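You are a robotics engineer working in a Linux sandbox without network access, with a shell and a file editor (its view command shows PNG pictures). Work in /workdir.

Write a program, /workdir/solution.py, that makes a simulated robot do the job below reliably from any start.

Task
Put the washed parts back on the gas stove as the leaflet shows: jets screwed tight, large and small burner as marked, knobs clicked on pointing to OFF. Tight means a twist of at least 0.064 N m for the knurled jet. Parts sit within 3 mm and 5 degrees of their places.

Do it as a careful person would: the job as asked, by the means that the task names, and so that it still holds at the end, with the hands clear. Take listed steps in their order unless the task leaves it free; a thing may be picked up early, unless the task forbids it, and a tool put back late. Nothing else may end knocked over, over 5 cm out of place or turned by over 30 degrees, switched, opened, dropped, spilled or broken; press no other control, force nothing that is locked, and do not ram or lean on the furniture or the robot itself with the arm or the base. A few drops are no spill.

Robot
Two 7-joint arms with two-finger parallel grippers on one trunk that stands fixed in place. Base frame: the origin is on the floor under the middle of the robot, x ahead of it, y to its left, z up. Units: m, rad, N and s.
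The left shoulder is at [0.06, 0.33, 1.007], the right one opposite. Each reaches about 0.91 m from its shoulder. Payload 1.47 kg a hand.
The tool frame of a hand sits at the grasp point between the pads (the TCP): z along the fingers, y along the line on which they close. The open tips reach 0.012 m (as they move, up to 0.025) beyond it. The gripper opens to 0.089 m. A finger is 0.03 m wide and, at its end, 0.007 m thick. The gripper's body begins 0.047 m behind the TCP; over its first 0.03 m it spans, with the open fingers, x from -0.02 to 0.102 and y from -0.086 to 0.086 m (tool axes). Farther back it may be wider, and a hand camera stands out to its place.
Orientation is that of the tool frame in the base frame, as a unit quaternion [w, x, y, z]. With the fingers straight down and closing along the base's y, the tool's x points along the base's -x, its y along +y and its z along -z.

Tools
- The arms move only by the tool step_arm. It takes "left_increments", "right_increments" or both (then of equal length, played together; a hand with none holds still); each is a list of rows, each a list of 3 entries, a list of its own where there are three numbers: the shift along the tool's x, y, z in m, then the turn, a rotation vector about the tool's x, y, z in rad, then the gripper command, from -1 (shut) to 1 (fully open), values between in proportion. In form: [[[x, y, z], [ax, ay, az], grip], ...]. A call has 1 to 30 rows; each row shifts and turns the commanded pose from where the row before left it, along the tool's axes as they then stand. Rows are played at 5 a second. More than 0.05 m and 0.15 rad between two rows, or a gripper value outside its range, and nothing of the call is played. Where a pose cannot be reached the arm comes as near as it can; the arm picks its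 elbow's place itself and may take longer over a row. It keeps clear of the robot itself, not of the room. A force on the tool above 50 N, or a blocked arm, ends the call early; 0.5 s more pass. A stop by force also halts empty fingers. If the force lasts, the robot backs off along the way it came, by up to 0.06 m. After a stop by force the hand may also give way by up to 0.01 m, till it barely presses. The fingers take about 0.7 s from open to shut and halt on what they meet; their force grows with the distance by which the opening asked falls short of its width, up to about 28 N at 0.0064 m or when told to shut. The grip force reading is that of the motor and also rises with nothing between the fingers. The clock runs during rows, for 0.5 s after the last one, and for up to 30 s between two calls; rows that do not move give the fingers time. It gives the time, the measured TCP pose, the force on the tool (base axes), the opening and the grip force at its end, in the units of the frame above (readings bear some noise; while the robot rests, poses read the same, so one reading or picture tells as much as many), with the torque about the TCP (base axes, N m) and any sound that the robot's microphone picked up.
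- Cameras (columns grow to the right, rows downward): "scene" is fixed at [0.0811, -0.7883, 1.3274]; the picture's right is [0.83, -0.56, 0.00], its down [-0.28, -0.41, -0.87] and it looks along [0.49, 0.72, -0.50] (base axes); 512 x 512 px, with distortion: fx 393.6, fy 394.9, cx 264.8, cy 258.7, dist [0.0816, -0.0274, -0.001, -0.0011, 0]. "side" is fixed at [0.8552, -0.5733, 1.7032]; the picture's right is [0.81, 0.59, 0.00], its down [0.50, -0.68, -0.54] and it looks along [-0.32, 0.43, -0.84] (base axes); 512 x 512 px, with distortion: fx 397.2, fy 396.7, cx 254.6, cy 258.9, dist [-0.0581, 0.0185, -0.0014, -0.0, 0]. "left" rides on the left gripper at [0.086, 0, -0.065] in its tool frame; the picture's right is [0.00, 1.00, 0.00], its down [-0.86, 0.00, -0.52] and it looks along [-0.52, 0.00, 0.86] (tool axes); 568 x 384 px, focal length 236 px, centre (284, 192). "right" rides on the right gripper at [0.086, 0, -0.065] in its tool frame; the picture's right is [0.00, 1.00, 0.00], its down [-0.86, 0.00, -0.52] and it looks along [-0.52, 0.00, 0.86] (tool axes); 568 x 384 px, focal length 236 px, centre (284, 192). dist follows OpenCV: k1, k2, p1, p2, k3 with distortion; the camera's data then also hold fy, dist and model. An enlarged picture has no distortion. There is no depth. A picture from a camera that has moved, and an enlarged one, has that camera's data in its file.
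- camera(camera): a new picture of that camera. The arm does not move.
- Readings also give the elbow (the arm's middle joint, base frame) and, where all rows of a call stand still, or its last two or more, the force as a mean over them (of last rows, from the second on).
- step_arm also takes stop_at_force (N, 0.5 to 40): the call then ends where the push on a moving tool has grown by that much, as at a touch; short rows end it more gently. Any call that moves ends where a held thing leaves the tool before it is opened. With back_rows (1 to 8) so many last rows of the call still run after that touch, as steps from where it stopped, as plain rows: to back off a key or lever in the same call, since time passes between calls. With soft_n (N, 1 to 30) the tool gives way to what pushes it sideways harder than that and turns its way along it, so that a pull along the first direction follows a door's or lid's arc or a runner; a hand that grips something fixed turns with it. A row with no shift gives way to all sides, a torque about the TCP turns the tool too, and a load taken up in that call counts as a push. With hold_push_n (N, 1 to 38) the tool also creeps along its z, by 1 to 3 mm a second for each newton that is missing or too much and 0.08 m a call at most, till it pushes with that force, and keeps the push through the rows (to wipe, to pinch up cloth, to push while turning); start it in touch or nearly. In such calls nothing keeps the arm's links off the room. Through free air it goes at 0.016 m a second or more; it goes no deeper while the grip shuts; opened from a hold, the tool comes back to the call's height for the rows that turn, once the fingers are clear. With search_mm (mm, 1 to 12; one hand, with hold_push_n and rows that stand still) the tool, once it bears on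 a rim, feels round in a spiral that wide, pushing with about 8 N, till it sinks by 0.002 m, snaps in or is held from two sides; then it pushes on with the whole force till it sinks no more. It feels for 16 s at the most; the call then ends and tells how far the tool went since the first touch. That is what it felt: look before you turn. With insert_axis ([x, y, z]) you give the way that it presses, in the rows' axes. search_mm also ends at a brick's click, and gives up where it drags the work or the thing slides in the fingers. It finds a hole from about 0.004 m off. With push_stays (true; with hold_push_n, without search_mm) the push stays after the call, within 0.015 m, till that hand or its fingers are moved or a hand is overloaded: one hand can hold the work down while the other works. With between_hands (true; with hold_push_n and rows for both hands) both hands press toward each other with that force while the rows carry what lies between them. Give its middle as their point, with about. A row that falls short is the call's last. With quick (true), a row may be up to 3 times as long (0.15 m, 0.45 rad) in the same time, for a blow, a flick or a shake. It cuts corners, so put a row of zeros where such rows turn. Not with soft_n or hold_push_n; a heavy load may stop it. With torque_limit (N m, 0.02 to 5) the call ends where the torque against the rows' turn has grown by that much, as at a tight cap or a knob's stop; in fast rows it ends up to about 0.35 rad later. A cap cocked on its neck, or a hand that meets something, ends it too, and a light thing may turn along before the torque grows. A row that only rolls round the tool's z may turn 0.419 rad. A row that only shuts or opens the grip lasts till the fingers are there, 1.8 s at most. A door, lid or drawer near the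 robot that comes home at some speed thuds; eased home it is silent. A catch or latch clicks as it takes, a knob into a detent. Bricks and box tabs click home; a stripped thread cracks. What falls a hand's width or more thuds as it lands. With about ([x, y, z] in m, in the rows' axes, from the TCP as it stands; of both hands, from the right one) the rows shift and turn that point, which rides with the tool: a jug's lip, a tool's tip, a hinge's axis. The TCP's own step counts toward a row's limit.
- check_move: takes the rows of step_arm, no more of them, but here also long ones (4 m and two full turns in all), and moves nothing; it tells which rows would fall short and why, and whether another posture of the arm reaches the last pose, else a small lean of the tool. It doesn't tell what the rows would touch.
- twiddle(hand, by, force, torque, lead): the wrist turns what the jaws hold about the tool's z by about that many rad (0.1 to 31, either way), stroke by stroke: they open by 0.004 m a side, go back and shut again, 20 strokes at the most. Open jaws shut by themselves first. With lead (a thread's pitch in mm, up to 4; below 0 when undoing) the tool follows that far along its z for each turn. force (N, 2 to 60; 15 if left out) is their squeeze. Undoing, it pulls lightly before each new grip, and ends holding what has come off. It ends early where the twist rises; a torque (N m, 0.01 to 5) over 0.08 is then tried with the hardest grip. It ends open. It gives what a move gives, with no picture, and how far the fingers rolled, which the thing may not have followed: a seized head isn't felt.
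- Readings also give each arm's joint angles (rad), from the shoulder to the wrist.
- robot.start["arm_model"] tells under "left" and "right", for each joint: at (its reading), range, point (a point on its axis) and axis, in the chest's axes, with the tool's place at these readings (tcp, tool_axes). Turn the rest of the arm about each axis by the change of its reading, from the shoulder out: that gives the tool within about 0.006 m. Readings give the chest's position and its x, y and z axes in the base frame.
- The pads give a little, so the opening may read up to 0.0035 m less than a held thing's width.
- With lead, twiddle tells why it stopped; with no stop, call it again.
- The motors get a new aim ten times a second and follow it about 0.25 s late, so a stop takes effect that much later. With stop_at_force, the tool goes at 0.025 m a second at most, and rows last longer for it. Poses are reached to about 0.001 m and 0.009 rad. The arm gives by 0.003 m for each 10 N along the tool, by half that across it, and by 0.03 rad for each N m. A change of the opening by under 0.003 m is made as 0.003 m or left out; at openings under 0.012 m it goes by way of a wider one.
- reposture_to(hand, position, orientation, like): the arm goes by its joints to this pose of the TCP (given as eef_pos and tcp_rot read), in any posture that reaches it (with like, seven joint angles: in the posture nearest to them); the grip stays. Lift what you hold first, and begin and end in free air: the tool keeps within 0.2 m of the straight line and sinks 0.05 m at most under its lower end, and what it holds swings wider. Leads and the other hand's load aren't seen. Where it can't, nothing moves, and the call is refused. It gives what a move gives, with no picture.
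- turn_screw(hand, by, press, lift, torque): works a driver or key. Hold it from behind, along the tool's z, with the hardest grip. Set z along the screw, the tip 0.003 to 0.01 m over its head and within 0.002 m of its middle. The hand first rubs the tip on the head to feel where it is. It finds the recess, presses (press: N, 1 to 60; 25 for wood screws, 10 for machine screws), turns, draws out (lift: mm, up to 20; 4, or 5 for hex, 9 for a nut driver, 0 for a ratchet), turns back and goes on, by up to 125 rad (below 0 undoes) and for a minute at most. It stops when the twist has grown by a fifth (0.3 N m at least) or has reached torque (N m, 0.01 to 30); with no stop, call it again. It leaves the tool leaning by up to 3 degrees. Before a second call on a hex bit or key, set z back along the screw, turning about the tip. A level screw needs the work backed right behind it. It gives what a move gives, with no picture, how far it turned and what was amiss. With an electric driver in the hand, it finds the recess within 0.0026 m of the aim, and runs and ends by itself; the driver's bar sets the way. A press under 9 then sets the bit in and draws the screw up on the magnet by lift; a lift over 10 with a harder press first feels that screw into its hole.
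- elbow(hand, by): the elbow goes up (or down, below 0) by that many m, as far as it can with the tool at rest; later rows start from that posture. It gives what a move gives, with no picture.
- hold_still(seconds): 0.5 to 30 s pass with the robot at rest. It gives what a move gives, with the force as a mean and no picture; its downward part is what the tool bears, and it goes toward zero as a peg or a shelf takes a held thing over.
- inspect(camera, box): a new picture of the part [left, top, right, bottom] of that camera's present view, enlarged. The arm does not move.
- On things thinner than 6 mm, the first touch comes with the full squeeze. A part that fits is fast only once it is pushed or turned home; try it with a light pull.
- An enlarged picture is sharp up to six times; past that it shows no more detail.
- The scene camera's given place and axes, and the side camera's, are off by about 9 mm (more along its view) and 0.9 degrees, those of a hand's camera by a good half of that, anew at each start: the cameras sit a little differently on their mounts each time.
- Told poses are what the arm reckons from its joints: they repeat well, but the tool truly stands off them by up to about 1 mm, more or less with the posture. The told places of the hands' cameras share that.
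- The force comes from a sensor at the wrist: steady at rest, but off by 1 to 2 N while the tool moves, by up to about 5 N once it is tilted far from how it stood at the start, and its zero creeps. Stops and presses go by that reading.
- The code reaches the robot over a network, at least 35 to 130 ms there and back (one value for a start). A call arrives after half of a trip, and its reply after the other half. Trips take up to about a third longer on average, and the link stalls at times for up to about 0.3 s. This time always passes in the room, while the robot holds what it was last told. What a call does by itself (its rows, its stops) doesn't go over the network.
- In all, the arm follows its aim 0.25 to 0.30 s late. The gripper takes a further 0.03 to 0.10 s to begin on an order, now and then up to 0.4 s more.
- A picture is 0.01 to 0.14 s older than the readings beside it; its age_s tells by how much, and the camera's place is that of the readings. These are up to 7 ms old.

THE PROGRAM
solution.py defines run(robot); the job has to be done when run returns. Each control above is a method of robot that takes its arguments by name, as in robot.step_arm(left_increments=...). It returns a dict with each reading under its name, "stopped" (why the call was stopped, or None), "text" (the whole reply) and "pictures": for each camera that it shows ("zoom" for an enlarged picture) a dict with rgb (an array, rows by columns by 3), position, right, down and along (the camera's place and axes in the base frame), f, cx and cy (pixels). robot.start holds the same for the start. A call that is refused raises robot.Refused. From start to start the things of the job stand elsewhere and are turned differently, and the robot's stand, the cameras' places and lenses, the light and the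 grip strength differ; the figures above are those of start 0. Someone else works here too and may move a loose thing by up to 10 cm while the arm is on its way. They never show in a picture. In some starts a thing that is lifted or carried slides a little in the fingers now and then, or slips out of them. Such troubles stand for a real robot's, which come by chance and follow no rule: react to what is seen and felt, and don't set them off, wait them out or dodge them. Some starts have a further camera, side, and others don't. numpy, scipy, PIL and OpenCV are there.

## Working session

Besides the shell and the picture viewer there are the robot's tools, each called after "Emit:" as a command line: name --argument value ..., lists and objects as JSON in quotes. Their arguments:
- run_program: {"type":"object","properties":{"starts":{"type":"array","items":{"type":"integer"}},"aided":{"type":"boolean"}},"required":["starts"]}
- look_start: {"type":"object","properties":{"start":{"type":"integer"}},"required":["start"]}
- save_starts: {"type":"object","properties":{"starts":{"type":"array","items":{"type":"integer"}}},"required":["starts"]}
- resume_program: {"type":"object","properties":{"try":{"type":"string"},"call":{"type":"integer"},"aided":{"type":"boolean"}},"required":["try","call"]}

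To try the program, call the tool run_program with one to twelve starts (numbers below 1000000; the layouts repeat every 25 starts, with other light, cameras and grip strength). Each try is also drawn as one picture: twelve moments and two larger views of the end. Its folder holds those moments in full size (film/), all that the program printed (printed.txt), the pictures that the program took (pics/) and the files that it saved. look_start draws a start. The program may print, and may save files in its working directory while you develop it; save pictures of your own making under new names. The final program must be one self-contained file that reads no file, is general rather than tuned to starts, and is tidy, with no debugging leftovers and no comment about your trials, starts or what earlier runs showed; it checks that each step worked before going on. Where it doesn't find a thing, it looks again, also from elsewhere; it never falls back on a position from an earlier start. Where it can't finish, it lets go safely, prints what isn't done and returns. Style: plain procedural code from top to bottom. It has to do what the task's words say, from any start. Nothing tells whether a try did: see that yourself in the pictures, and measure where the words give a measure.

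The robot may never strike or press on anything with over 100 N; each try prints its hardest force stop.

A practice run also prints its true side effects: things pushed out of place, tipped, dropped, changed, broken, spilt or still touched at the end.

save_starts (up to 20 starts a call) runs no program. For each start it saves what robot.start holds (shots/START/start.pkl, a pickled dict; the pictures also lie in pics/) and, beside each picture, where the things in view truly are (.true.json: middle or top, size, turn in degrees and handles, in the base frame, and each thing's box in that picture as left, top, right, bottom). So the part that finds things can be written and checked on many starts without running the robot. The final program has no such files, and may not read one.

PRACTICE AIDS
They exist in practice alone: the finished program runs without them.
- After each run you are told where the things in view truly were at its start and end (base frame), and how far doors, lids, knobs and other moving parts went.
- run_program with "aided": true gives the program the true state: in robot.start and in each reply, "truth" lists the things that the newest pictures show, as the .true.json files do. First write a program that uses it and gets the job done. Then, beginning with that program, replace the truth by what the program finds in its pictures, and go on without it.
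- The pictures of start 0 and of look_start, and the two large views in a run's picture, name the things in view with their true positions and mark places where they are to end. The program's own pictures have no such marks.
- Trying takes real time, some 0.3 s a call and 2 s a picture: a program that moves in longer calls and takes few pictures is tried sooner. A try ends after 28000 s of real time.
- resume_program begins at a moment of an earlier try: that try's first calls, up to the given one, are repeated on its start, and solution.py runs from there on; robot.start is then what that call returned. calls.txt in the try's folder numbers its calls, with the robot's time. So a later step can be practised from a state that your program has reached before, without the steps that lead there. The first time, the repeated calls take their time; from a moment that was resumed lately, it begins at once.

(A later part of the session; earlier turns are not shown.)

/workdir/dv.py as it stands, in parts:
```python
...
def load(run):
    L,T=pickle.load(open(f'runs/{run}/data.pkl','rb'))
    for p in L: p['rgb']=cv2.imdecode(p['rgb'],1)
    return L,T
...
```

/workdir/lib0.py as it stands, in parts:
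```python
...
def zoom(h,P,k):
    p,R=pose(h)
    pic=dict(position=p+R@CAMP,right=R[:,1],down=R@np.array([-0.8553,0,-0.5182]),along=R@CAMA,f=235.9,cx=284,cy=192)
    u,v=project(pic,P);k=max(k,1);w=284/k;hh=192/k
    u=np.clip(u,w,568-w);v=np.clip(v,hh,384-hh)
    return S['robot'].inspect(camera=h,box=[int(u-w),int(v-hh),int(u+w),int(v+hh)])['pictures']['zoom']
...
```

Emit:
run_program --starts '[50,51,52,53,54,55,56,57,58,59,60,61]'

```text
start 50: the program ran to its end; ended at 1370 s after 716 calls; force stops 0; side effects: none; picture: runs/034_start50/film.png
truly, at the start (base frame, m): gas stove middle [0.669, -0.01, 0.787], turned -90.0 degrees; drip dish middle [0.485, 0.286, 0.756], turned -108.0 degrees; large burner base middle [0.739, -0.453, 0.767], turned 42.0 degrees; large flame ring middle [0.623, 0.416, 0.755], turned -150.0 degrees; large burner cap middle [0.53, -0.44, 0.756], turned -90.0 degrees; pan support middle [0.715, 0.285, 0.782], turned -90.0 degrees; drip dish middle [0.504, -0.304, 0.756], turned 81.0 degrees; small burner base middle [0.754, 0.41, 0.767], turned 26.0 degrees; small flame ring middle [0.624, -0.435, 0.755], turned 1.0 degrees; small burner cap middle [0.46, 0.42, 0.756], turned -176.0 degrees; pan support middle [0.715, -0.305, 0.782], turned -90.0 degrees; knurled jet middle [0.517, 0.151, 0.759], turned 71.0 degrees; gas knob middle [0.444, 0.03, 0.757], turned 43.0 degrees; knurled jet middle [0.464, 0.141, 0.759], turned 3.0 degrees; gas knob middle [0.466, -0.146, 0.761], turned -115.0 degrees; draining board middle [0.63, -0.01, 0.748], turned -90.0 degrees
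truly, at the end (base frame, m): gas stove middle [0.669, -0.01, 0.787], turned -90.0 degrees; drip dish middle [0.698, 0.083, 0.814], turned -92.0 degrees; large burner base middle [0.699, 0.082, 0.828], turned 117.0 degrees; large flame ring middle [0.7, 0.082, 0.846], turned -165.0 degrees; large burner cap middle [0.7, 0.081, 0.852], turned -119.0 degrees; pan support middle [0.697, 0.083, 0.84], turned -90.0 degrees; drip dish middle [0.7, -0.102, 0.814], turned 66.0 degrees; small burner base middle [0.699, -0.103, 0.828], turned -35.0 degrees; small flame ring middle [0.7, -0.103, 0.846], turned 30.0 degrees; small burner cap middle [0.7, -0.103, 0.852], turned -146.0 degrees; pan support middle [0.7, -0.102, 0.84], turned -90.0 degrees; knurled jet middle [0.699, 0.082, 0.825], turned 41.0 degrees; gas knob middle [0.573, 0.036, 0.821], turned -90.0 degrees; knurled jet middle [0.699, -0.102, 0.825], turned -22.0 degrees; gas knob middle [0.573, -0.056, 0.821], turned -89.0 degrees
All parts are back on the stove.

start 51: the program ran to its end; ended at 1765 s after 978 calls; force stops 0; side effects: none; picture: runs/034_start51/film.png
truly, at the start (base frame, m): gas stove middle [0.718, -0.068, 0.787], turned -90.0 degrees; drip dish middle [0.583, 0.222, 0.756], turned -90.0 degrees; large burner base middle [0.795, -0.498, 0.767], turned -90.0 degrees; large flame ring middle [0.659, 0.363, 0.755], turned 152.0 degrees; large burner cap middle [0.607, -0.487, 0.756], turned -43.0 degrees; pan support middle [0.889, 0.258, 0.779], turned -93.0 degrees; drip dish middle [0.584, -0.358, 0.756], turned -90.0 degrees; small burner base middle [0.767, 0.384, 0.767], turned -70.0 degrees; small flame ring middle [0.721, -0.501, 0.755], turned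 110.0 degrees; small burner cap middle [0.529, 0.356, 0.756], turned 129.0 degrees; pan support middle [0.764, -0.363, 0.782], turned -90.0 degrees; knurled jet middle [0.493, -0.076, 0.749], turned -101.0 degrees; gas knob middle [0.516, 0.07, 0.761], turned -96.0 degrees; knurled jet middle [0.561, 0.027, 0.759], turned 44.0 degrees; gas knob middle [0.492, -0.151, 0.757], turned -99.0 degrees; draining board middle [0.679, -0.068, 0.748], turned -90.0 degrees
truly, at the end (base frame, m): gas stove middle [0.717, -0.068, 0.787], turned -90.0 degrees; drip dish middle [0.748, 0.024, 0.814], turned -60.0 degrees; large burner base middle [0.748, 0.024, 0.828], turned -46.0 degrees; large flame ring middle [0.748, 0.024, 0.846], turned 166.0 degrees; large burner cap middle [0.748, 0.025, 0.852], turned 63.0 degrees; pan support middle [0.749, 0.025, 0.84], turned 0.0 degrees; drip dish middle [0.747, -0.16, 0.814], turned -88.0 degrees; small burner base middle [0.747, -0.16, 0.828], turned -83.0 degrees; small flame ring middle [0.748, -0.159, 0.846], turned 140.0 degrees; small burner cap middle [0.748, -0.159, 0.852], turned 115.0 degrees; pan support middle [0.746, -0.16, 0.84], turned 0.0 degrees; knurled jet middle [0.748, -0.16, 0.825], turned -87.0 degrees; gas knob middle [0.621, -0.022, 0.821], turned -90.0 degrees; knurled jet middle [0.747, 0.024, 0.825], turned 74.0 degrees; gas knob middle [0.622, -0.114, 0.821], turned -90.0 degrees
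Trying again: the jet is not where it was
Trying again: the small base did not come up with the hand
Trying again: the knob did not come up with the hand
All parts are back on the stove.

start 52: the program ran to its end; ended at 1638 s after 909 calls; force stops 0; side effects: none; picture: runs/034_start52/film.png
truly, at the start (base frame, m): gas stove middle [0.719, -0.11, 0.787], turned -90.0 degrees; drip dish middle [0.585, 0.18, 0.756], turned -90.0 degrees; large burner base middle [0.767, -0.55, 0.767], turned 73.0 degrees; large flame ring middle [0.715, 0.336, 0.755], turned -62.0 degrees; large burner cap middle [0.536, -0.557, 0.756], turned -7.0 degrees; pan support middle [0.765, 0.185, 0.782], turned -90.0 degrees; drip dish middle [0.585, -0.4, 0.756], turned -90.0 degrees; small burner base middle [0.795, 0.32, 0.767], turned -90.0 degrees; small flame ring middle [0.649, -0.528, 0.755], turned -88.0 degrees; small burner cap middle [0.59, 0.326, 0.756], turned -33.0 degrees; pan support middle [0.765, -0.405, 0.782], turned -90.0 degrees; knurled jet middle [0.537, -0.302, 0.759], turned 80.0 degrees; gas knob middle [0.516, 0.044, 0.761], turned -137.0 degrees; knurled jet middle [0.495, -0.081, 0.749], turned -4.0 degrees; gas knob middle [0.55, -0.209, 0.761], turned 60.0 degrees; draining board middle [0.68, -0.11, 0.748], turned -90.0 degrees
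truly, at the end (base frame, m): gas stove middle [0.719, -0.11, 0.787], turned -90.0 degrees; drip dish middle [0.748, -0.018, 0.814], turned -104.0 degrees; large burner base middle [0.748, -0.018, 0.828], turned 119.0 degrees; large flame ring middle [0.748, -0.018, 0.846], turned -46.0 degrees; large burner cap middle [0.747, -0.017, 0.852], turned 109.0 degrees; pan support middle [0.747, -0.017, 0.84], turned -90.0 degrees; drip dish middle [0.747, -0.201, 0.814], turned -61.0 degrees; small burner base middle [0.748, -0.202, 0.828], turned -75.0 degrees; small flame ring middle [0.748, -0.201, 0.846], turned -60.0 degrees; small burner cap middle [0.748, -0.201, 0.852], turned -36.0 degrees; pan support middle [0.747, -0.2, 0.84], turned 0.0 degrees; knurled jet middle [0.748, -0.202, 0.825], turned 95.0 degrees; gas knob middle [0.623, -0.064, 0.821], turned -90.0 degrees; knurled jet middle [0.749, -0.018, 0.825], turned -33.0 degrees; gas knob middle [0.622, -0.156, 0.821], turned -90.0 degrees
Trying again: the dish is not where it was
Trying again: the large cap did not come up with the hand
All parts are back on the stove.

start 53: the program ran to its end; ended at 1457 s after 786 calls; force stops 0; side effects: none; picture: runs/034_start53/film.png
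truly, at the start (base frame, m): gas stove middle [0.719, -0.11, 0.787], turned -90.0 degrees; drip dish middle [0.585, 0.18, 0.756], turned -90.0 degrees; large burner base middle [0.759, -0.531, 0.767], turned -80.0 degrees; large flame ring middle [0.669, 0.319, 0.755], turned -148.0 degrees; large burner cap middle [0.537, -0.543, 0.756], turned -29.0 degrees; pan support middle [0.765, 0.185, 0.782], turned -90.0 degrees; drip dish middle [0.585, -0.4, 0.756], turned -90.0 degrees; small burner base middle [0.849, 0.334, 0.767], turned -136.0 degrees; small flame ring middle [0.68, -0.533, 0.755], turned 54.0 degrees; small burner cap middle [0.495, 0.31, 0.752], turned -107.0 degrees; pan support middle [0.765, -0.405, 0.782], turned -90.0 degrees; knurled jet middle [0.495, -0.152, 0.749], turned -116.0 degrees; gas knob middle [0.495, 0.074, 0.757], turned 9.0 degrees; knurled jet middle [0.558, -0.243, 0.759], turned 96.0 degrees; gas knob middle [0.539, -0.195, 0.761], turned 102.0 degrees; draining board middle [0.68, -0.11, 0.748], turned -90.0 degrees
truly, at the end (base frame, m): gas stove middle [0.719, -0.11, 0.787], turned -90.0 degrees; drip dish middle [0.749, -0.017, 0.814], turned -105.0 degrees; large burner base middle [0.75, -0.017, 0.828], turned -50.0 degrees; large flame ring middle [0.75, -0.018, 0.846], turned -118.0 degrees; large burner cap middle [0.75, -0.018, 0.852], turned 90.0 degrees; pan support middle [0.748, -0.017, 0.84], turned -90.0 degrees; drip dish middle [0.749, -0.202, 0.814], turned -74.0 degrees; small burner base middle [0.749, -0.202, 0.828], turned -134.0 degrees; small flame ring middle [0.75, -0.202, 0.846], turned 86.0 degrees; small burner cap middle [0.75, -0.202, 0.852], turned -108.0 degrees; pan support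 middle [0.749, -0.2, 0.84], turned 0.0 degrees; knurled jet middle [0.749, -0.018, 0.825], turned -145.0 degrees; gas knob middle [0.623, -0.064, 0.821], turned -91.0 degrees; knurled jet middle [0.749, -0.202, 0.825], turned 96.0 degrees; gas knob middle [0.623, -0.156, 0.821], turned -90.0 degrees
All parts are back on the stove.

start 54: the program ran to its end; ended at 1365 s after 725 calls; force stops 0; side effects: none; picture: runs/034_start54/film.png
truly, at the start (base frame, m): gas stove middle [0.669, -0.06, 0.787], turned -90.0 degrees; drip dish middle [0.535, 0.23, 0.756], turned -90.0 degrees; large burner base middle [0.797, -0.511, 0.767], turned -156.0 degrees; large flame ring middle [0.451, 0.394, 0.754], turned 98.0 degrees; large burner cap middle [0.544, -0.475, 0.756], turned 131.0 degrees; pan support middle [0.715, 0.235, 0.782], turned -90.0 degrees; drip dish middle [0.535, -0.35, 0.756], turned -90.0 degrees; small burner base middle [0.777, 0.376, 0.767], turned 80.0 degrees; small flame ring middle [0.441, -0.481, 0.751], turned -89.0 degrees; small burner cap middle [0.643, 0.377, 0.756], turned 60.0 degrees; pan support middle [0.715, -0.355, 0.782], turned -90.0 degrees; knurled jet middle [0.502, -0.137, 0.759], turned -128.0 degrees; gas knob middle [0.489, 0.126, 0.761], turned -89.0 degrees; knurled jet middle [0.463, -0.071, 0.759], turned 20.0 degrees; gas knob middle [0.487, -0.243, 0.761], turned 66.0 degrees; draining board middle [0.63, -0.06, 0.748], turned -90.0 degrees
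truly, at the end (base frame, m): gas stove middle [0.669, -0.06, 0.787], turned -90.0 degrees; drip dish middle [0.698, 0.032, 0.814], turned -134.0 degrees; large burner base middle [0.699, 0.032, 0.828], turned -111.0 degrees; large flame ring middle [0.699, 0.032, 0.846], turned -51.0 degrees; large burner cap middle [0.699, 0.033, 0.852], turned -126.0 degrees; pan support middle [0.697, 0.032, 0.84], turned -90.0 degrees; drip dish middle [0.698, -0.153, 0.814], turned -73.0 degrees; small burner base middle [0.698, -0.152, 0.828], turned 5.0 degrees; small flame ring middle [0.698, -0.151, 0.846], turned 31.0 degrees; small burner cap middle [0.697, -0.151, 0.852], turned -30.0 degrees; pan support middle [0.698, -0.153, 0.84], turned 0.0 degrees; knurled jet middle [0.699, -0.152, 0.825], turned -130.0 degrees; gas knob middle [0.573, -0.014, 0.821], turned -90.0 degrees; knurled jet middle [0.699, 0.032, 0.825], turned 4.0 degrees; gas knob middle [0.573, -0.106, 0.821], turned -90.0 degrees; cross handle middle [0.715, 0.545, 0.748], turned -70.0 degrees
All parts are back on the stove.

start 55: the program ran to its end; ended at 1449 s after 766 calls; force stops 0; side effects: none; picture: runs/034_start55/film.png
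truly, at the start (base frame, m): gas stove middle [0.718, -0.102, 0.787], turned -90.0 degrees; drip dish middle [0.586, 0.189, 0.756], turned -90.0 degrees; large burner base middle [0.841, -0.558, 0.767], turned 128.0 degrees; large flame ring middle [0.656, 0.335, 0.755], turned 165.0 degrees; large burner cap middle [0.51, -0.535, 0.756], turned 87.0 degrees; pan support middle [0.766, 0.192, 0.782], turned -90.0 degrees; drip dish middle [0.582, -0.391, 0.756], turned -90.0 degrees; small burner base middle [0.797, 0.327, 0.767], turned -90.0 degrees; small flame ring middle [0.711, -0.533, 0.755], turned 165.0 degrees; small burner cap middle [0.582, 0.329, 0.756], turned -90.0 degrees; pan support middle [0.762, -0.398, 0.782], turned -90.0 degrees; knurled jet middle [0.497, 0.09, 0.749], turned 10.0 degrees; gas knob middle [0.528, 0.288, 0.761], turned 91.0 degrees; knurled jet middle [0.541, -0.013, 0.759], turned -40.0 degrees; gas knob middle [0.536, -0.253, 0.761], turned -108.0 degrees
truly, at the end (base frame, m): gas stove middle [0.717, -0.102, 0.787], turned -90.0 degrees; drip dish middle [0.748, -0.01, 0.814], turned -104.0 degrees; large burner base middle [0.748, -0.01, 0.828], turned 158.0 degrees; large flame ring middle [0.749, -0.011, 0.846], turned 75.0 degrees; large burner cap middle [0.75, -0.011, 0.852], turned 72.0 degrees; pan support middle [0.747, -0.01, 0.84], turned -90.0 degrees; drip dish middle [0.747, -0.194, 0.814], turned -62.0 degrees; small burner base middle [0.747, -0.195, 0.828], turned -90.0 degrees; small flame ring middle [0.747, -0.196, 0.846], turned -165.0 degrees; small burner cap middle [0.748, -0.195, 0.852], turned -86.0 degrees; pan support middle [0.745, -0.195, 0.84], turned 0.0 degrees; knurled jet middle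 [0.748, -0.01, 0.825], turned 40.0 degrees; gas knob middle [0.622, -0.056, 0.821], turned -90.0 degrees; knurled jet middle [0.747, -0.194, 0.825], turned -41.0 degrees; gas knob middle [0.621, -0.148, 0.821], turned -90.0 degrees
All parts are back on the stove.

start 56: the program ran to its end; ended at 1364 s after 725 calls; force stops 0; side effects: none; picture: runs/034_start56/film.png
truly, at the start (base frame, m): gas stove middle [0.627, -0.066, 0.787], turned -89.0 degrees; drip dish middle [0.488, 0.221, 0.756], turned -89.0 degrees; large burner base middle [0.73, -0.5, 0.767], turned -93.0 degrees; large flame ring middle [0.604, 0.384, 0.755], turned 78.0 degrees; large burner cap middle [0.495, -0.499, 0.756], turned -89.0 degrees; pan support middle [0.668, 0.229, 0.782], turned -89.0 degrees; drip dish middle [0.498, -0.359, 0.756], turned -89.0 degrees; small burner base middle [0.696, 0.365, 0.767], turned -89.0 degrees; small flame ring middle [0.605, -0.497, 0.755], turned -89.0 degrees; small burner cap middle [0.498, 0.364, 0.756], turned -152.0 degrees; pan support middle [0.678, -0.361, 0.782], turned -89.0 degrees; knurled jet middle [0.439, -0.238, 0.759], turned -82.0 degrees; gas knob middle [0.425, 0.012, 0.761], turned 77.0 degrees; knurled jet middle [0.432, 0.108, 0.759], turned -65.0 degrees; gas knob middle [0.406, -0.185, 0.758], turned 108.0 degrees; draining board middle [0.588, -0.067, 0.748], turned -89.0 degrees
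truly, at the end (base frame, m): gas stove middle [0.626, -0.067, 0.787], turned -89.0 degrees; drip dish middle [0.655, 0.026, 0.814], turned -119.0 degrees; large burner base middle [0.654, 0.026, 0.828], turned -44.0 degrees; large flame ring middle [0.654, 0.026, 0.846], turned 49.0 degrees; large burner cap middle [0.654, 0.026, 0.852], turned -30.0 degrees; pan support middle [0.655, 0.026, 0.84], turned -89.0 degrees; drip dish middle [0.658, -0.158, 0.814], turned -89.0 degrees; small burner base middle [0.658, -0.158, 0.828], turned -178.0 degrees; small flame ring middle [0.659, -0.158, 0.846], turned -59.0 degrees; small burner cap middle [0.659, -0.158, 0.852], turned 119.0 degrees; pan support middle [0.659, -0.159, 0.84], turned 1.0 degrees; knurled jet middle [0.658, -0.158, 0.825], turned -84.0 degrees; gas knob middle [0.529, -0.022, 0.821], turned -89.0 degrees; knurled jet middle [0.655, 0.026, 0.825], turned -88.0 degrees; gas knob middle [0.531, -0.114, 0.821], turned -89.0 degrees; cross handle middle [0.665, 0.545, 0.748], turned -70.0 degrees
All parts are back on the stove.

start 57: the program ran to its end; ended at 1614 s after 857 calls; force stops 0; side effects: none; picture: runs/034_start57/film.png
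truly, at the start (base frame, m): gas stove middle [0.719, -0.06, 0.787], turned -90.0 degrees; drip dish middle [0.585, 0.23, 0.756], turned -90.0 degrees; large burner base middle [0.77, -0.483, 0.767], turned 86.0 degrees; large flame ring middle [0.69, 0.37, 0.755], turned -90.0 degrees; large burner cap middle [0.529, -0.488, 0.756], turned 7.0 degrees; pan support middle [0.765, 0.235, 0.782], turned -90.0 degrees; drip dish middle [0.585, -0.35, 0.756], turned -90.0 degrees; small burner base middle [0.795, 0.37, 0.767], turned -90.0 degrees; small flame ring middle [0.844, -0.492, 0.755], turned 75.0 degrees; small burner cap middle [0.509, 0.377, 0.756], turned 67.0 degrees; pan support middle [0.765, -0.355, 0.782], turned -90.0 degrees; knurled jet middle [0.494, -0.118, 0.749], turned 174.0 degrees; gas knob middle [0.492, -0.01, 0.757], turned 95.0 degrees; knurled jet middle [0.541, 0.122, 0.759], turned 14.0 degrees; gas knob middle [0.516, -0.247, 0.761], turned -74.0 degrees; draining board middle [0.68, -0.06, 0.748], turned -90.0 degrees
truly, at the end (base frame, m): gas stove middle [0.719, -0.06, 0.787], turned -90.0 degrees; drip dish middle [0.749, 0.033, 0.814], turned -62.0 degrees; large burner base middle [0.75, 0.032, 0.828], turned 143.0 degrees; large flame ring middle [0.75, 0.033, 0.846], turned -165.0 degrees; large burner cap middle [0.75, 0.032, 0.852], turned 130.0 degrees; pan support middle [0.75, 0.033, 0.84], turned -90.0 degrees; drip dish middle [0.749, -0.153, 0.814], turned -89.0 degrees; small burner base middle [0.749, -0.151, 0.828], turned -60.0 degrees; small flame ring middle [0.749, -0.151, 0.846], turned 121.0 degrees; small burner cap middle [0.75, -0.151, 0.852], turned 52.0 degrees; pan support middle [0.748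, -0.152, 0.84], turned 0.0 degrees; knurled jet middle [0.749, -0.152, 0.825], turned -174.0 degrees; gas knob middle [0.623, -0.014, 0.821], turned -90.0 degrees; knurled jet middle [0.749, 0.032, 0.825], turned 44.0 degrees; gas knob middle [0.623, -0.106, 0.821], turned -90.0 degrees
Trying again: the knob did not come up with the hand
Trying again: the right arm was stopped on its way
All parts are back on the stove.

start 58: the program ran to its end; ended at 1564 s after 845 calls; force stops 0; side effects: none; picture: runs/034_start58/film.png
truly, at the start (base frame, m): gas stove middle [0.719, -0.06, 0.787], turned -90.0 degrees; drip dish middle [0.585, 0.23, 0.756], turned -90.0 degrees; large burner base middle [0.795, -0.49, 0.767], turned -90.0 degrees; large flame ring middle [0.695, 0.385, 0.755], turned -61.0 degrees; large burner cap middle [0.563, -0.5, 0.756], turned 138.0 degrees; pan support middle [0.765, 0.235, 0.782], turned -90.0 degrees; drip dish middle [0.585, -0.35, 0.756], turned -90.0 degrees; small burner base middle [0.836, 0.365, 0.767], turned 77.0 degrees; small flame ring middle [0.721, -0.492, 0.755], turned -90.0 degrees; small burner cap middle [0.58, 0.394, 0.756], turned 99.0 degrees; pan support middle [0.765, -0.355, 0.782], turned -90.0 degrees; knurled jet middle [0.534, -0.197, 0.759], turned -88.0 degrees; gas knob middle [0.506, 0.106, 0.761], turned 13.0 degrees; knurled jet middle [0.487, -0.242, 0.747], turned 94.0 degrees; gas knob middle [0.53, -0.139, 0.761], turned -162.0 degrees
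truly, at the end (base frame, m): gas stove middle [0.719, -0.06, 0.787], turned -90.0 degrees; drip dish middle [0.75, 0.031, 0.814], turned -60.0 degrees; large burner base middle [0.748, 0.032, 0.828], turned -45.0 degrees; large flame ring middle [0.748, 0.032, 0.846], turned -136.0 degrees; large burner cap middle [0.749, 0.032, 0.852], turned -79.0 degrees; pan support middle [0.75, 0.031, 0.84], turned -90.0 degrees; drip dish middle [0.749, -0.152, 0.814], turned -90.0 degrees; small burner base middle [0.749, -0.153, 0.828], turned -24.0 degrees; small flame ring middle [0.75, -0.153, 0.846], turned -60.0 degrees; small burner cap middle [0.751, -0.152, 0.852], turned 98.0 degrees; pan support middle [0.75, -0.153, 0.84], turned 0.0 degrees; knurled jet middle [0.749, 0.032, 0.825], turned -87.0 degrees; gas knob middle [0.623, -0.014, 0.821], turned -90.0 degrees; knurled jet middle [0.749, -0.152, 0.825], turned 72.0 degrees; gas knob middle [0.623, -0.106, 0.821], turned -89.0 degrees
Trying again: the right arm was stopped on its way
All parts are back on the stove.

start 59: the program ran to its end; ended at 1321 s after 727 calls; force stops 0; side effects: none; picture: runs/034_start59/film.png
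truly, at the start (base frame, m): gas stove middle [0.619, -0.01, 0.787], turned -90.0 degrees; drip dish middle [0.504, 0.298, 0.756], turned 86.0 degrees; large burner base middle [0.744, -0.456, 0.767], turned 73.0 degrees; large flame ring middle [0.618, 0.444, 0.755], turned -128.0 degrees; large burner cap middle [0.517, -0.464, 0.756], turned -17.0 degrees; pan support middle [0.665, 0.285, 0.782], turned -90.0 degrees; drip dish middle [0.445, -0.334, 0.756], turned -178.0 degrees; small burner base middle [0.695, 0.42, 0.767], turned -90.0 degrees; small flame ring middle [0.609, -0.429, 0.755], turned -179.0 degrees; small burner cap middle [0.48, 0.42, 0.756], turned -90.0 degrees; pan support middle [0.665, -0.305, 0.782], turned -90.0 degrees; knurled jet middle [0.448, 0.058, 0.759], turned -163.0 degrees; gas knob middle [0.41, -0.019, 0.761], turned 41.0 degrees; knurled jet middle [0.456, 0.184, 0.759], turned -34.0 degrees; gas knob middle [0.421, -0.151, 0.761], turned 50.0 degrees; draining board middle [0.58, -0.01, 0.748], turned -90.0 degrees
truly, at the end (base frame, m): gas stove middle [0.619, -0.01, 0.787], turned -90.0 degrees; drip dish middle [0.649, 0.082, 0.814], turned 43.0 degrees; large burner base middle [0.648, 0.083, 0.828], turned 118.0 degrees; large flame ring middle [0.648, 0.083, 0.846], turned -173.0 degrees; large burner cap middle [0.649, 0.083, 0.852], turned -17.0 degrees; pan support middle [0.649, 0.081, 0.84], turned -90.0 degrees; drip dish middle [0.649, -0.101, 0.814], turned 167.0 degrees; small burner base middle [0.648, -0.102, 0.828], turned -135.0 degrees; small flame ring middle [0.648, -0.101, 0.846], turned -135.0 degrees; small burner cap middle [0.648, -0.101, 0.852], turned 135.0 degrees; pan support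 middle [0.649, -0.101, 0.84], turned -90.0 degrees; knurled jet middle [0.649, -0.102, 0.825], turned -163.0 degrees; gas knob middle [0.523, 0.036, 0.821], turned -89.0 degrees; knurled jet middle [0.649, 0.082, 0.825], turned -65.0 degrees; gas knob middle [0.523, -0.056, 0.821], turned -90.0 degrees; cross handle middle [0.665, 0.595, 0.748], turned -70.0 degrees
All parts are back on the stove.

start 60: the program ran to its end; ended at 1719 s after 960 calls; force stops 0; side effects: none; picture: runs/034_start60/film.png
truly, at the start (base frame, m): gas stove middle [0.716, -0.116, 0.787], turned -90.0 degrees; drip dish middle [0.592, 0.197, 0.756], turned 180.0 degrees; large burner base middle [0.79, -0.547, 0.767], turned -90.0 degrees; large flame ring middle [0.716, 0.31, 0.755], turned 128.0 degrees; large burner cap middle [0.505, -0.531, 0.756], turned 9.0 degrees; pan support middle [0.763, 0.178, 0.782], turned -90.0 degrees; drip dish middle [0.581, -0.406, 0.756], turned -90.0 degrees; small burner base middle [0.794, 0.313, 0.767], turned -90.0 degrees; small flame ring middle [0.671, -0.554, 0.755], turned -169.0 degrees; small burner cap middle [0.583, 0.334, 0.756], turned -136.0 degrees; pan support middle [0.761, -0.412, 0.782], turned -90.0 degrees; knurled jet middle [0.504, -0.161, 0.759], turned -87.0 degrees; gas knob middle [0.547, -0.044, 0.761], turned 131.0 degrees; knurled jet middle [0.652, 0.099, 0.759], turned 54.0 degrees; gas knob middle [0.535, -0.26, 0.761], turned -74.0 degrees
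truly, at the end (base frame, m): gas stove middle [0.715, -0.116, 0.787], turned -90.0 degrees; drip dish middle [0.746, -0.025, 0.814], turned 166.0 degrees; large burner base middle [0.745, -0.024, 0.828], turned -45.0 degrees; large flame ring middle [0.746, -0.024, 0.846], turned 98.0 degrees; large burner cap middle [0.747, -0.023, 0.852], turned -6.0 degrees; pan support middle [0.747, -0.026, 0.84], turned -90.0 degrees; drip dish middle [0.745, -0.209, 0.814], turned -89.0 degrees; small burner base middle [0.745, -0.208, 0.828], turned -90.0 degrees; small flame ring middle [0.745, -0.209, 0.846], turned -145.0 degrees; small burner cap middle [0.746, -0.209, 0.852], turned -137.0 degrees; pan support middle [0.745, -0.209, 0.84], turned 0.0 degrees; knurled jet middle [0.745, -0.208, 0.825], turned -86.0 degrees; gas knob middle [0.619, -0.07, 0.821], turned -90.0 degrees; knurled jet middle [0.746, -0.024, 0.825], turned 69.0 degrees; gas knob middle [0.619, -0.162, 0.821], turned -90.0 degrees
Trying again: the left arm was stopped on its way
Trying again: the large ring is not where it was
All parts are back on the stove.

start 61: the program ran to its end; ended at 1495 s after 788 calls; force stops 0; side effects: none; picture: runs/034_start61/film.png
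truly, at the start (base frame, m): gas stove middle [0.616, -0.047, 0.787], turned -90.0 degrees; drip dish middle [0.482, 0.243, 0.756], turned -90.0 degrees; large burner base middle [0.737, -0.478, 0.767], turned -145.0 degrees; large flame ring middle [0.588, 0.383, 0.755], turned -90.0 degrees; large burner cap middle [0.406, -0.483, 0.756], turned 104.0 degrees; pan support middle [0.662, 0.248, 0.782], turned -90.0 degrees; drip dish middle [0.455, -0.336, 0.756], turned -89.0 degrees; small burner base middle [0.673, 0.393, 0.767], turned 158.0 degrees; small flame ring middle [0.604, -0.5, 0.755], turned -176.0 degrees; small burner cap middle [0.504, 0.371, 0.756], turned 1.0 degrees; pan support middle [0.686, -0.336, 0.782], turned 98.0 degrees; knurled jet middle [0.408, 0.106, 0.759], turned 109.0 degrees; gas knob middle [0.412, 0.039, 0.761], turned 19.0 degrees; knurled jet middle [0.37, -0.22, 0.749], turned -101.0 degrees; gas knob middle [0.394, -0.143, 0.758], turned -64.0 degrees; draining board middle [0.577, -0.047, 0.748], turned -90.0 degrees
truly, at the end (base frame, m): gas stove middle [0.616, -0.047, 0.787], turned -90.0 degrees; drip dish middle [0.646, 0.045, 0.814], turned -119.0 degrees; large burner base middle [0.646, 0.045, 0.828], turned -100.0 degrees; large flame ring middle [0.646, 0.044, 0.846], turned -105.0 degrees; large burner cap middle [0.647, 0.045, 0.852], turned 164.0 degrees; pan support middle [0.644, 0.044, 0.84], turned -90.0 degrees; drip dish middle [0.647, -0.139, 0.814], turned -106.0 degrees; small burner base middle [0.646, -0.14, 0.828], turned 158.0 degrees; small flame ring middle [0.647, -0.139, 0.846], turned -146.0 degrees; small burner cap middle [0.647, -0.139, 0.852], turned 31.0 degrees; pan support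 middle [0.648, -0.138, 0.84], turned 180.0 degrees; knurled jet middle [0.646, 0.045, 0.825], turned 119.0 degrees; gas knob middle [0.52, -0.001, 0.821], turned -90.0 degrees; gas knob middle [0.52, -0.093, 0.821], turned -90.0 degrees; cross handle middle [0.665, 0.545, 0.748], turned -70.0 degrees; index cap middle [0.675, 0.63, 0.746], turned -90.0 degrees
All parts are back on the stove.
```

```bash
cd /workdir; ls runs/034_start61 runs/034_start61/film; ls runs/034_start61/pics | wc -l; head -5 runs/034_start57/calls.txt | cut -c1-300; for s in 51 52 57 58 60; do echo == $s; grep -v "stop_at_force.*ends\|torque" runs/034_start$s/calls.txt | grep -i "stop\|reach\|refus" | cut -c1-260 | head -12; done
```

```text
runs/034_start61:
calls.txt
film
film.png
pics
printed.txt
solution.py

runs/034_start61/film:
00_0s.png
01_54s.png
02_92s.png
03_148s.png
04_234s.png
05_329s.png
06_527s.png
07_692s.png
08_858s.png
09_1060s.png
10_1240s.png
11_1495s.png
402
1 5.7 s step_arm
2 7.2 s reposture_to
3 13.7 s step_arm
4 13.8 s inspect
5 14.1 s inspect
== 51
== 52
== 57
== 58
== 60
```

View /workdir/runs/034_start61/film.png

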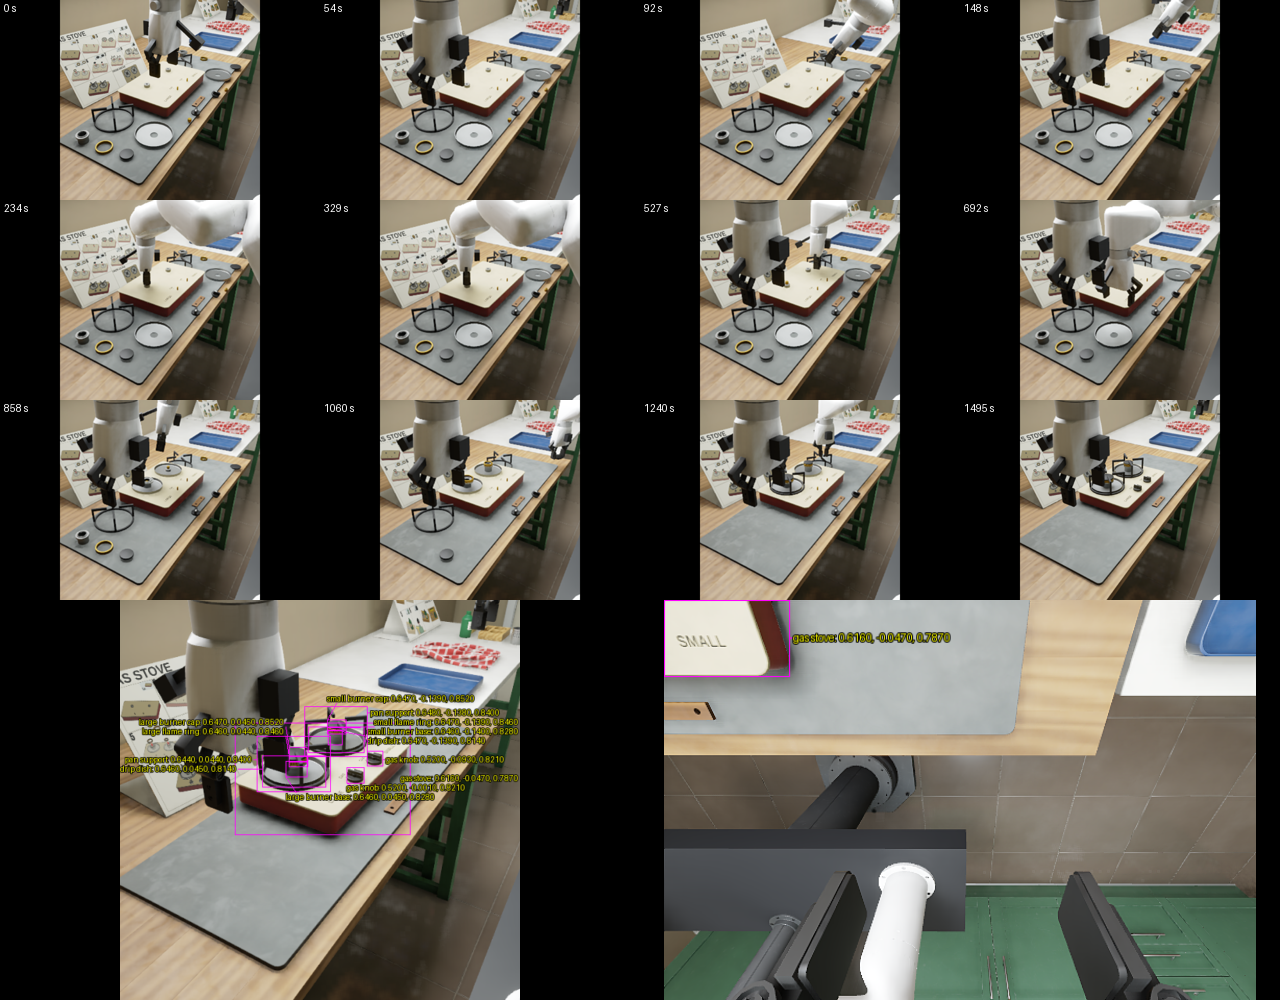

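```bash
cd /workdir && ls runs/034_start61/pics | head -6; cat runs/034_start61/printed.txt; python - <<'E'
import glob,json,cv2,numpy as np
fs=sorted(glob.glob('runs/034_start61/pics/*.png'))
print(len(fs))
sel=[]
for f in fs:
    j=json.load(open(f[:-4]+'.json'))
    c=j.get('camera',j)
    if 'position' not in c: print(j);break
    p=np.array(c['position']);a=np.array(c['along']);t=np.array([0.646,-0.139,0.825])-p
    if np.linalg.norm(t)<0.25 and a@t/np.linalg.norm(t)>0.995: sel.append(f)
print(sel)
ims=[cv2.putText(cv2.resize(cv2.imread(f),(380,257)),f.split('/')[-1],(5,20),0,0.6,(0,0,255),2) for f in sel[:15]]
while len(ims)%5: ims.append(ims[0]*0)
cv2.imwrite('pics/jet61.png',np.vstack([np.hstack(ims[k:k+5]) for k in range(0,len(ims),5)]))
E
```

```text
000_left.json
000_left.png
000_right.json
000_right.png
000_scene.json
000_scene.png
All parts are back on the stove.
201
['runs/034_start61/pics/336_zoom.png', 'runs/034_start61/pics/588_zoom.png', 'runs/034_start61/pics/596_zoom.png', 'runs/034_start61/pics/842_zoom.png', 'runs/034_start61/pics/846_zoom.png']
```

View /workdir/pics/jet61.png

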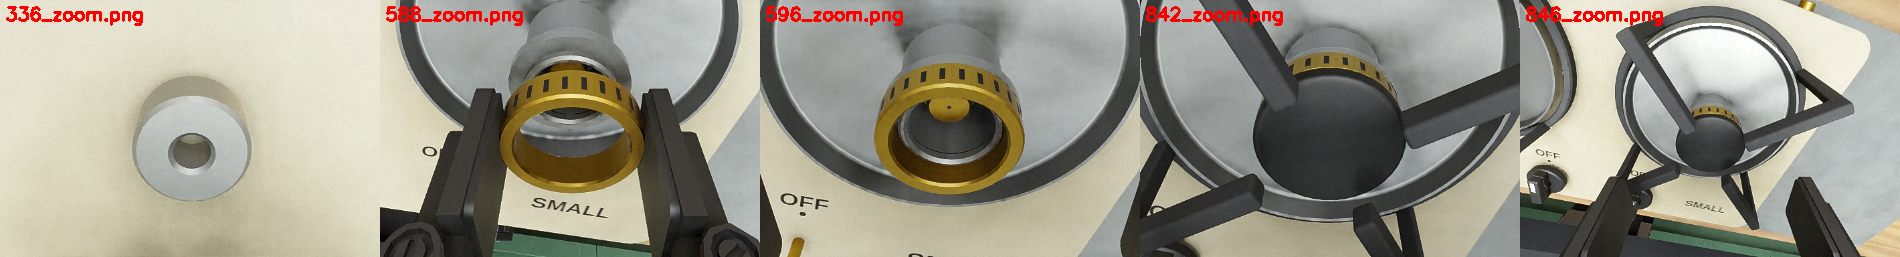

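```bash
cd /workdir && cat runs/034_start61/pics/596_zoom.json; echo; cat > sheet.py <<'E'
import glob,json,cv2,numpy as np,sys
run,a,b=sys.argv[1],int(sys.argv[2]),int(sys.argv[3])
fs=[f for f in sorted(glob.glob(f'runs/{run}/pics/*.png'),key=lambda f:int(f.split('/')[-1].split('_')[0])) if a<=int(f.split('/')[-1].split('_')[0])<=b]
ims=[cv2.putText(cv2.resize(cv2.imread(f),(240,162)),f.split('/')[-1].split('_')[0],(5,20),0,0.6,(0,0,255),2) for f in fs]
while len(ims)%8: ims.append(ims[0]*0)
cv2.imwrite(sys.argv[4],np.vstack([np.hstack(ims[k:k+8]) for k in range(0,len(ims),8)]))
E
python - <<'E'
import glob,json,numpy as np
for s in (51,52,57,58,60):
    fs=sorted(glob.glob(f'runs/034_start{s}/pics/*zoom.json'),key=lambda f:int(f.split('/')[-1].split('_')[0]))
    hi=[int(f.split('/')[-1].split('_')[0]) for f in fs if json.load(open(f))['position'][2]>1.06]
    g=[];
    for k in hi:
        if g and k-g[-1][1]<12: g[-1][1]=k
        else: g.append([k,k])
    print(s,len(fs),g)
E
```

```text
{"position": [0.7308, -0.115, 0.9493], "right": [0.2607, -0.9654, 0.0004], "down": [-0.827, -0.2231, 0.5162], "along": [-0.4983, -0.1348, -0.8565], "f": 651.7, "cx": 279.9, "cy": 60.8, "age_s": 0.126}
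51 271 [[6, 11], [43, 44], [78, 140], [277, 327], [560, 601], [882, 902]]
52 267 [[7, 12], [44, 45], [81, 154], [429, 477], [674, 714]]
57 209 [[6, 11], [43, 44], [78, 145], [807, 808], [831, 843]]
58 224 [[7, 12], [43, 44], [79, 146], [605, 643]]
60 267 [[7, 12], [44, 45], [81, 141], [526, 571], [647, 688]]
```

```bash
cd /workdir && python sheet.py 034_start57 770 880 pics/s57.png; python sheet.py 034_start58 570 690 pics/s58.png; python sheet.py 034_start60 490 600 pics/s60.png; python - <<'E'
import cv2,numpy as np
cv2.imwrite('pics/s5860.png',np.vstack([cv2.imread('pics/s58.png'),np.full((20,1920,3),255,np.uint8),cv2.imread('pics/s60.png')]))
E
```

```text
(no output)
```

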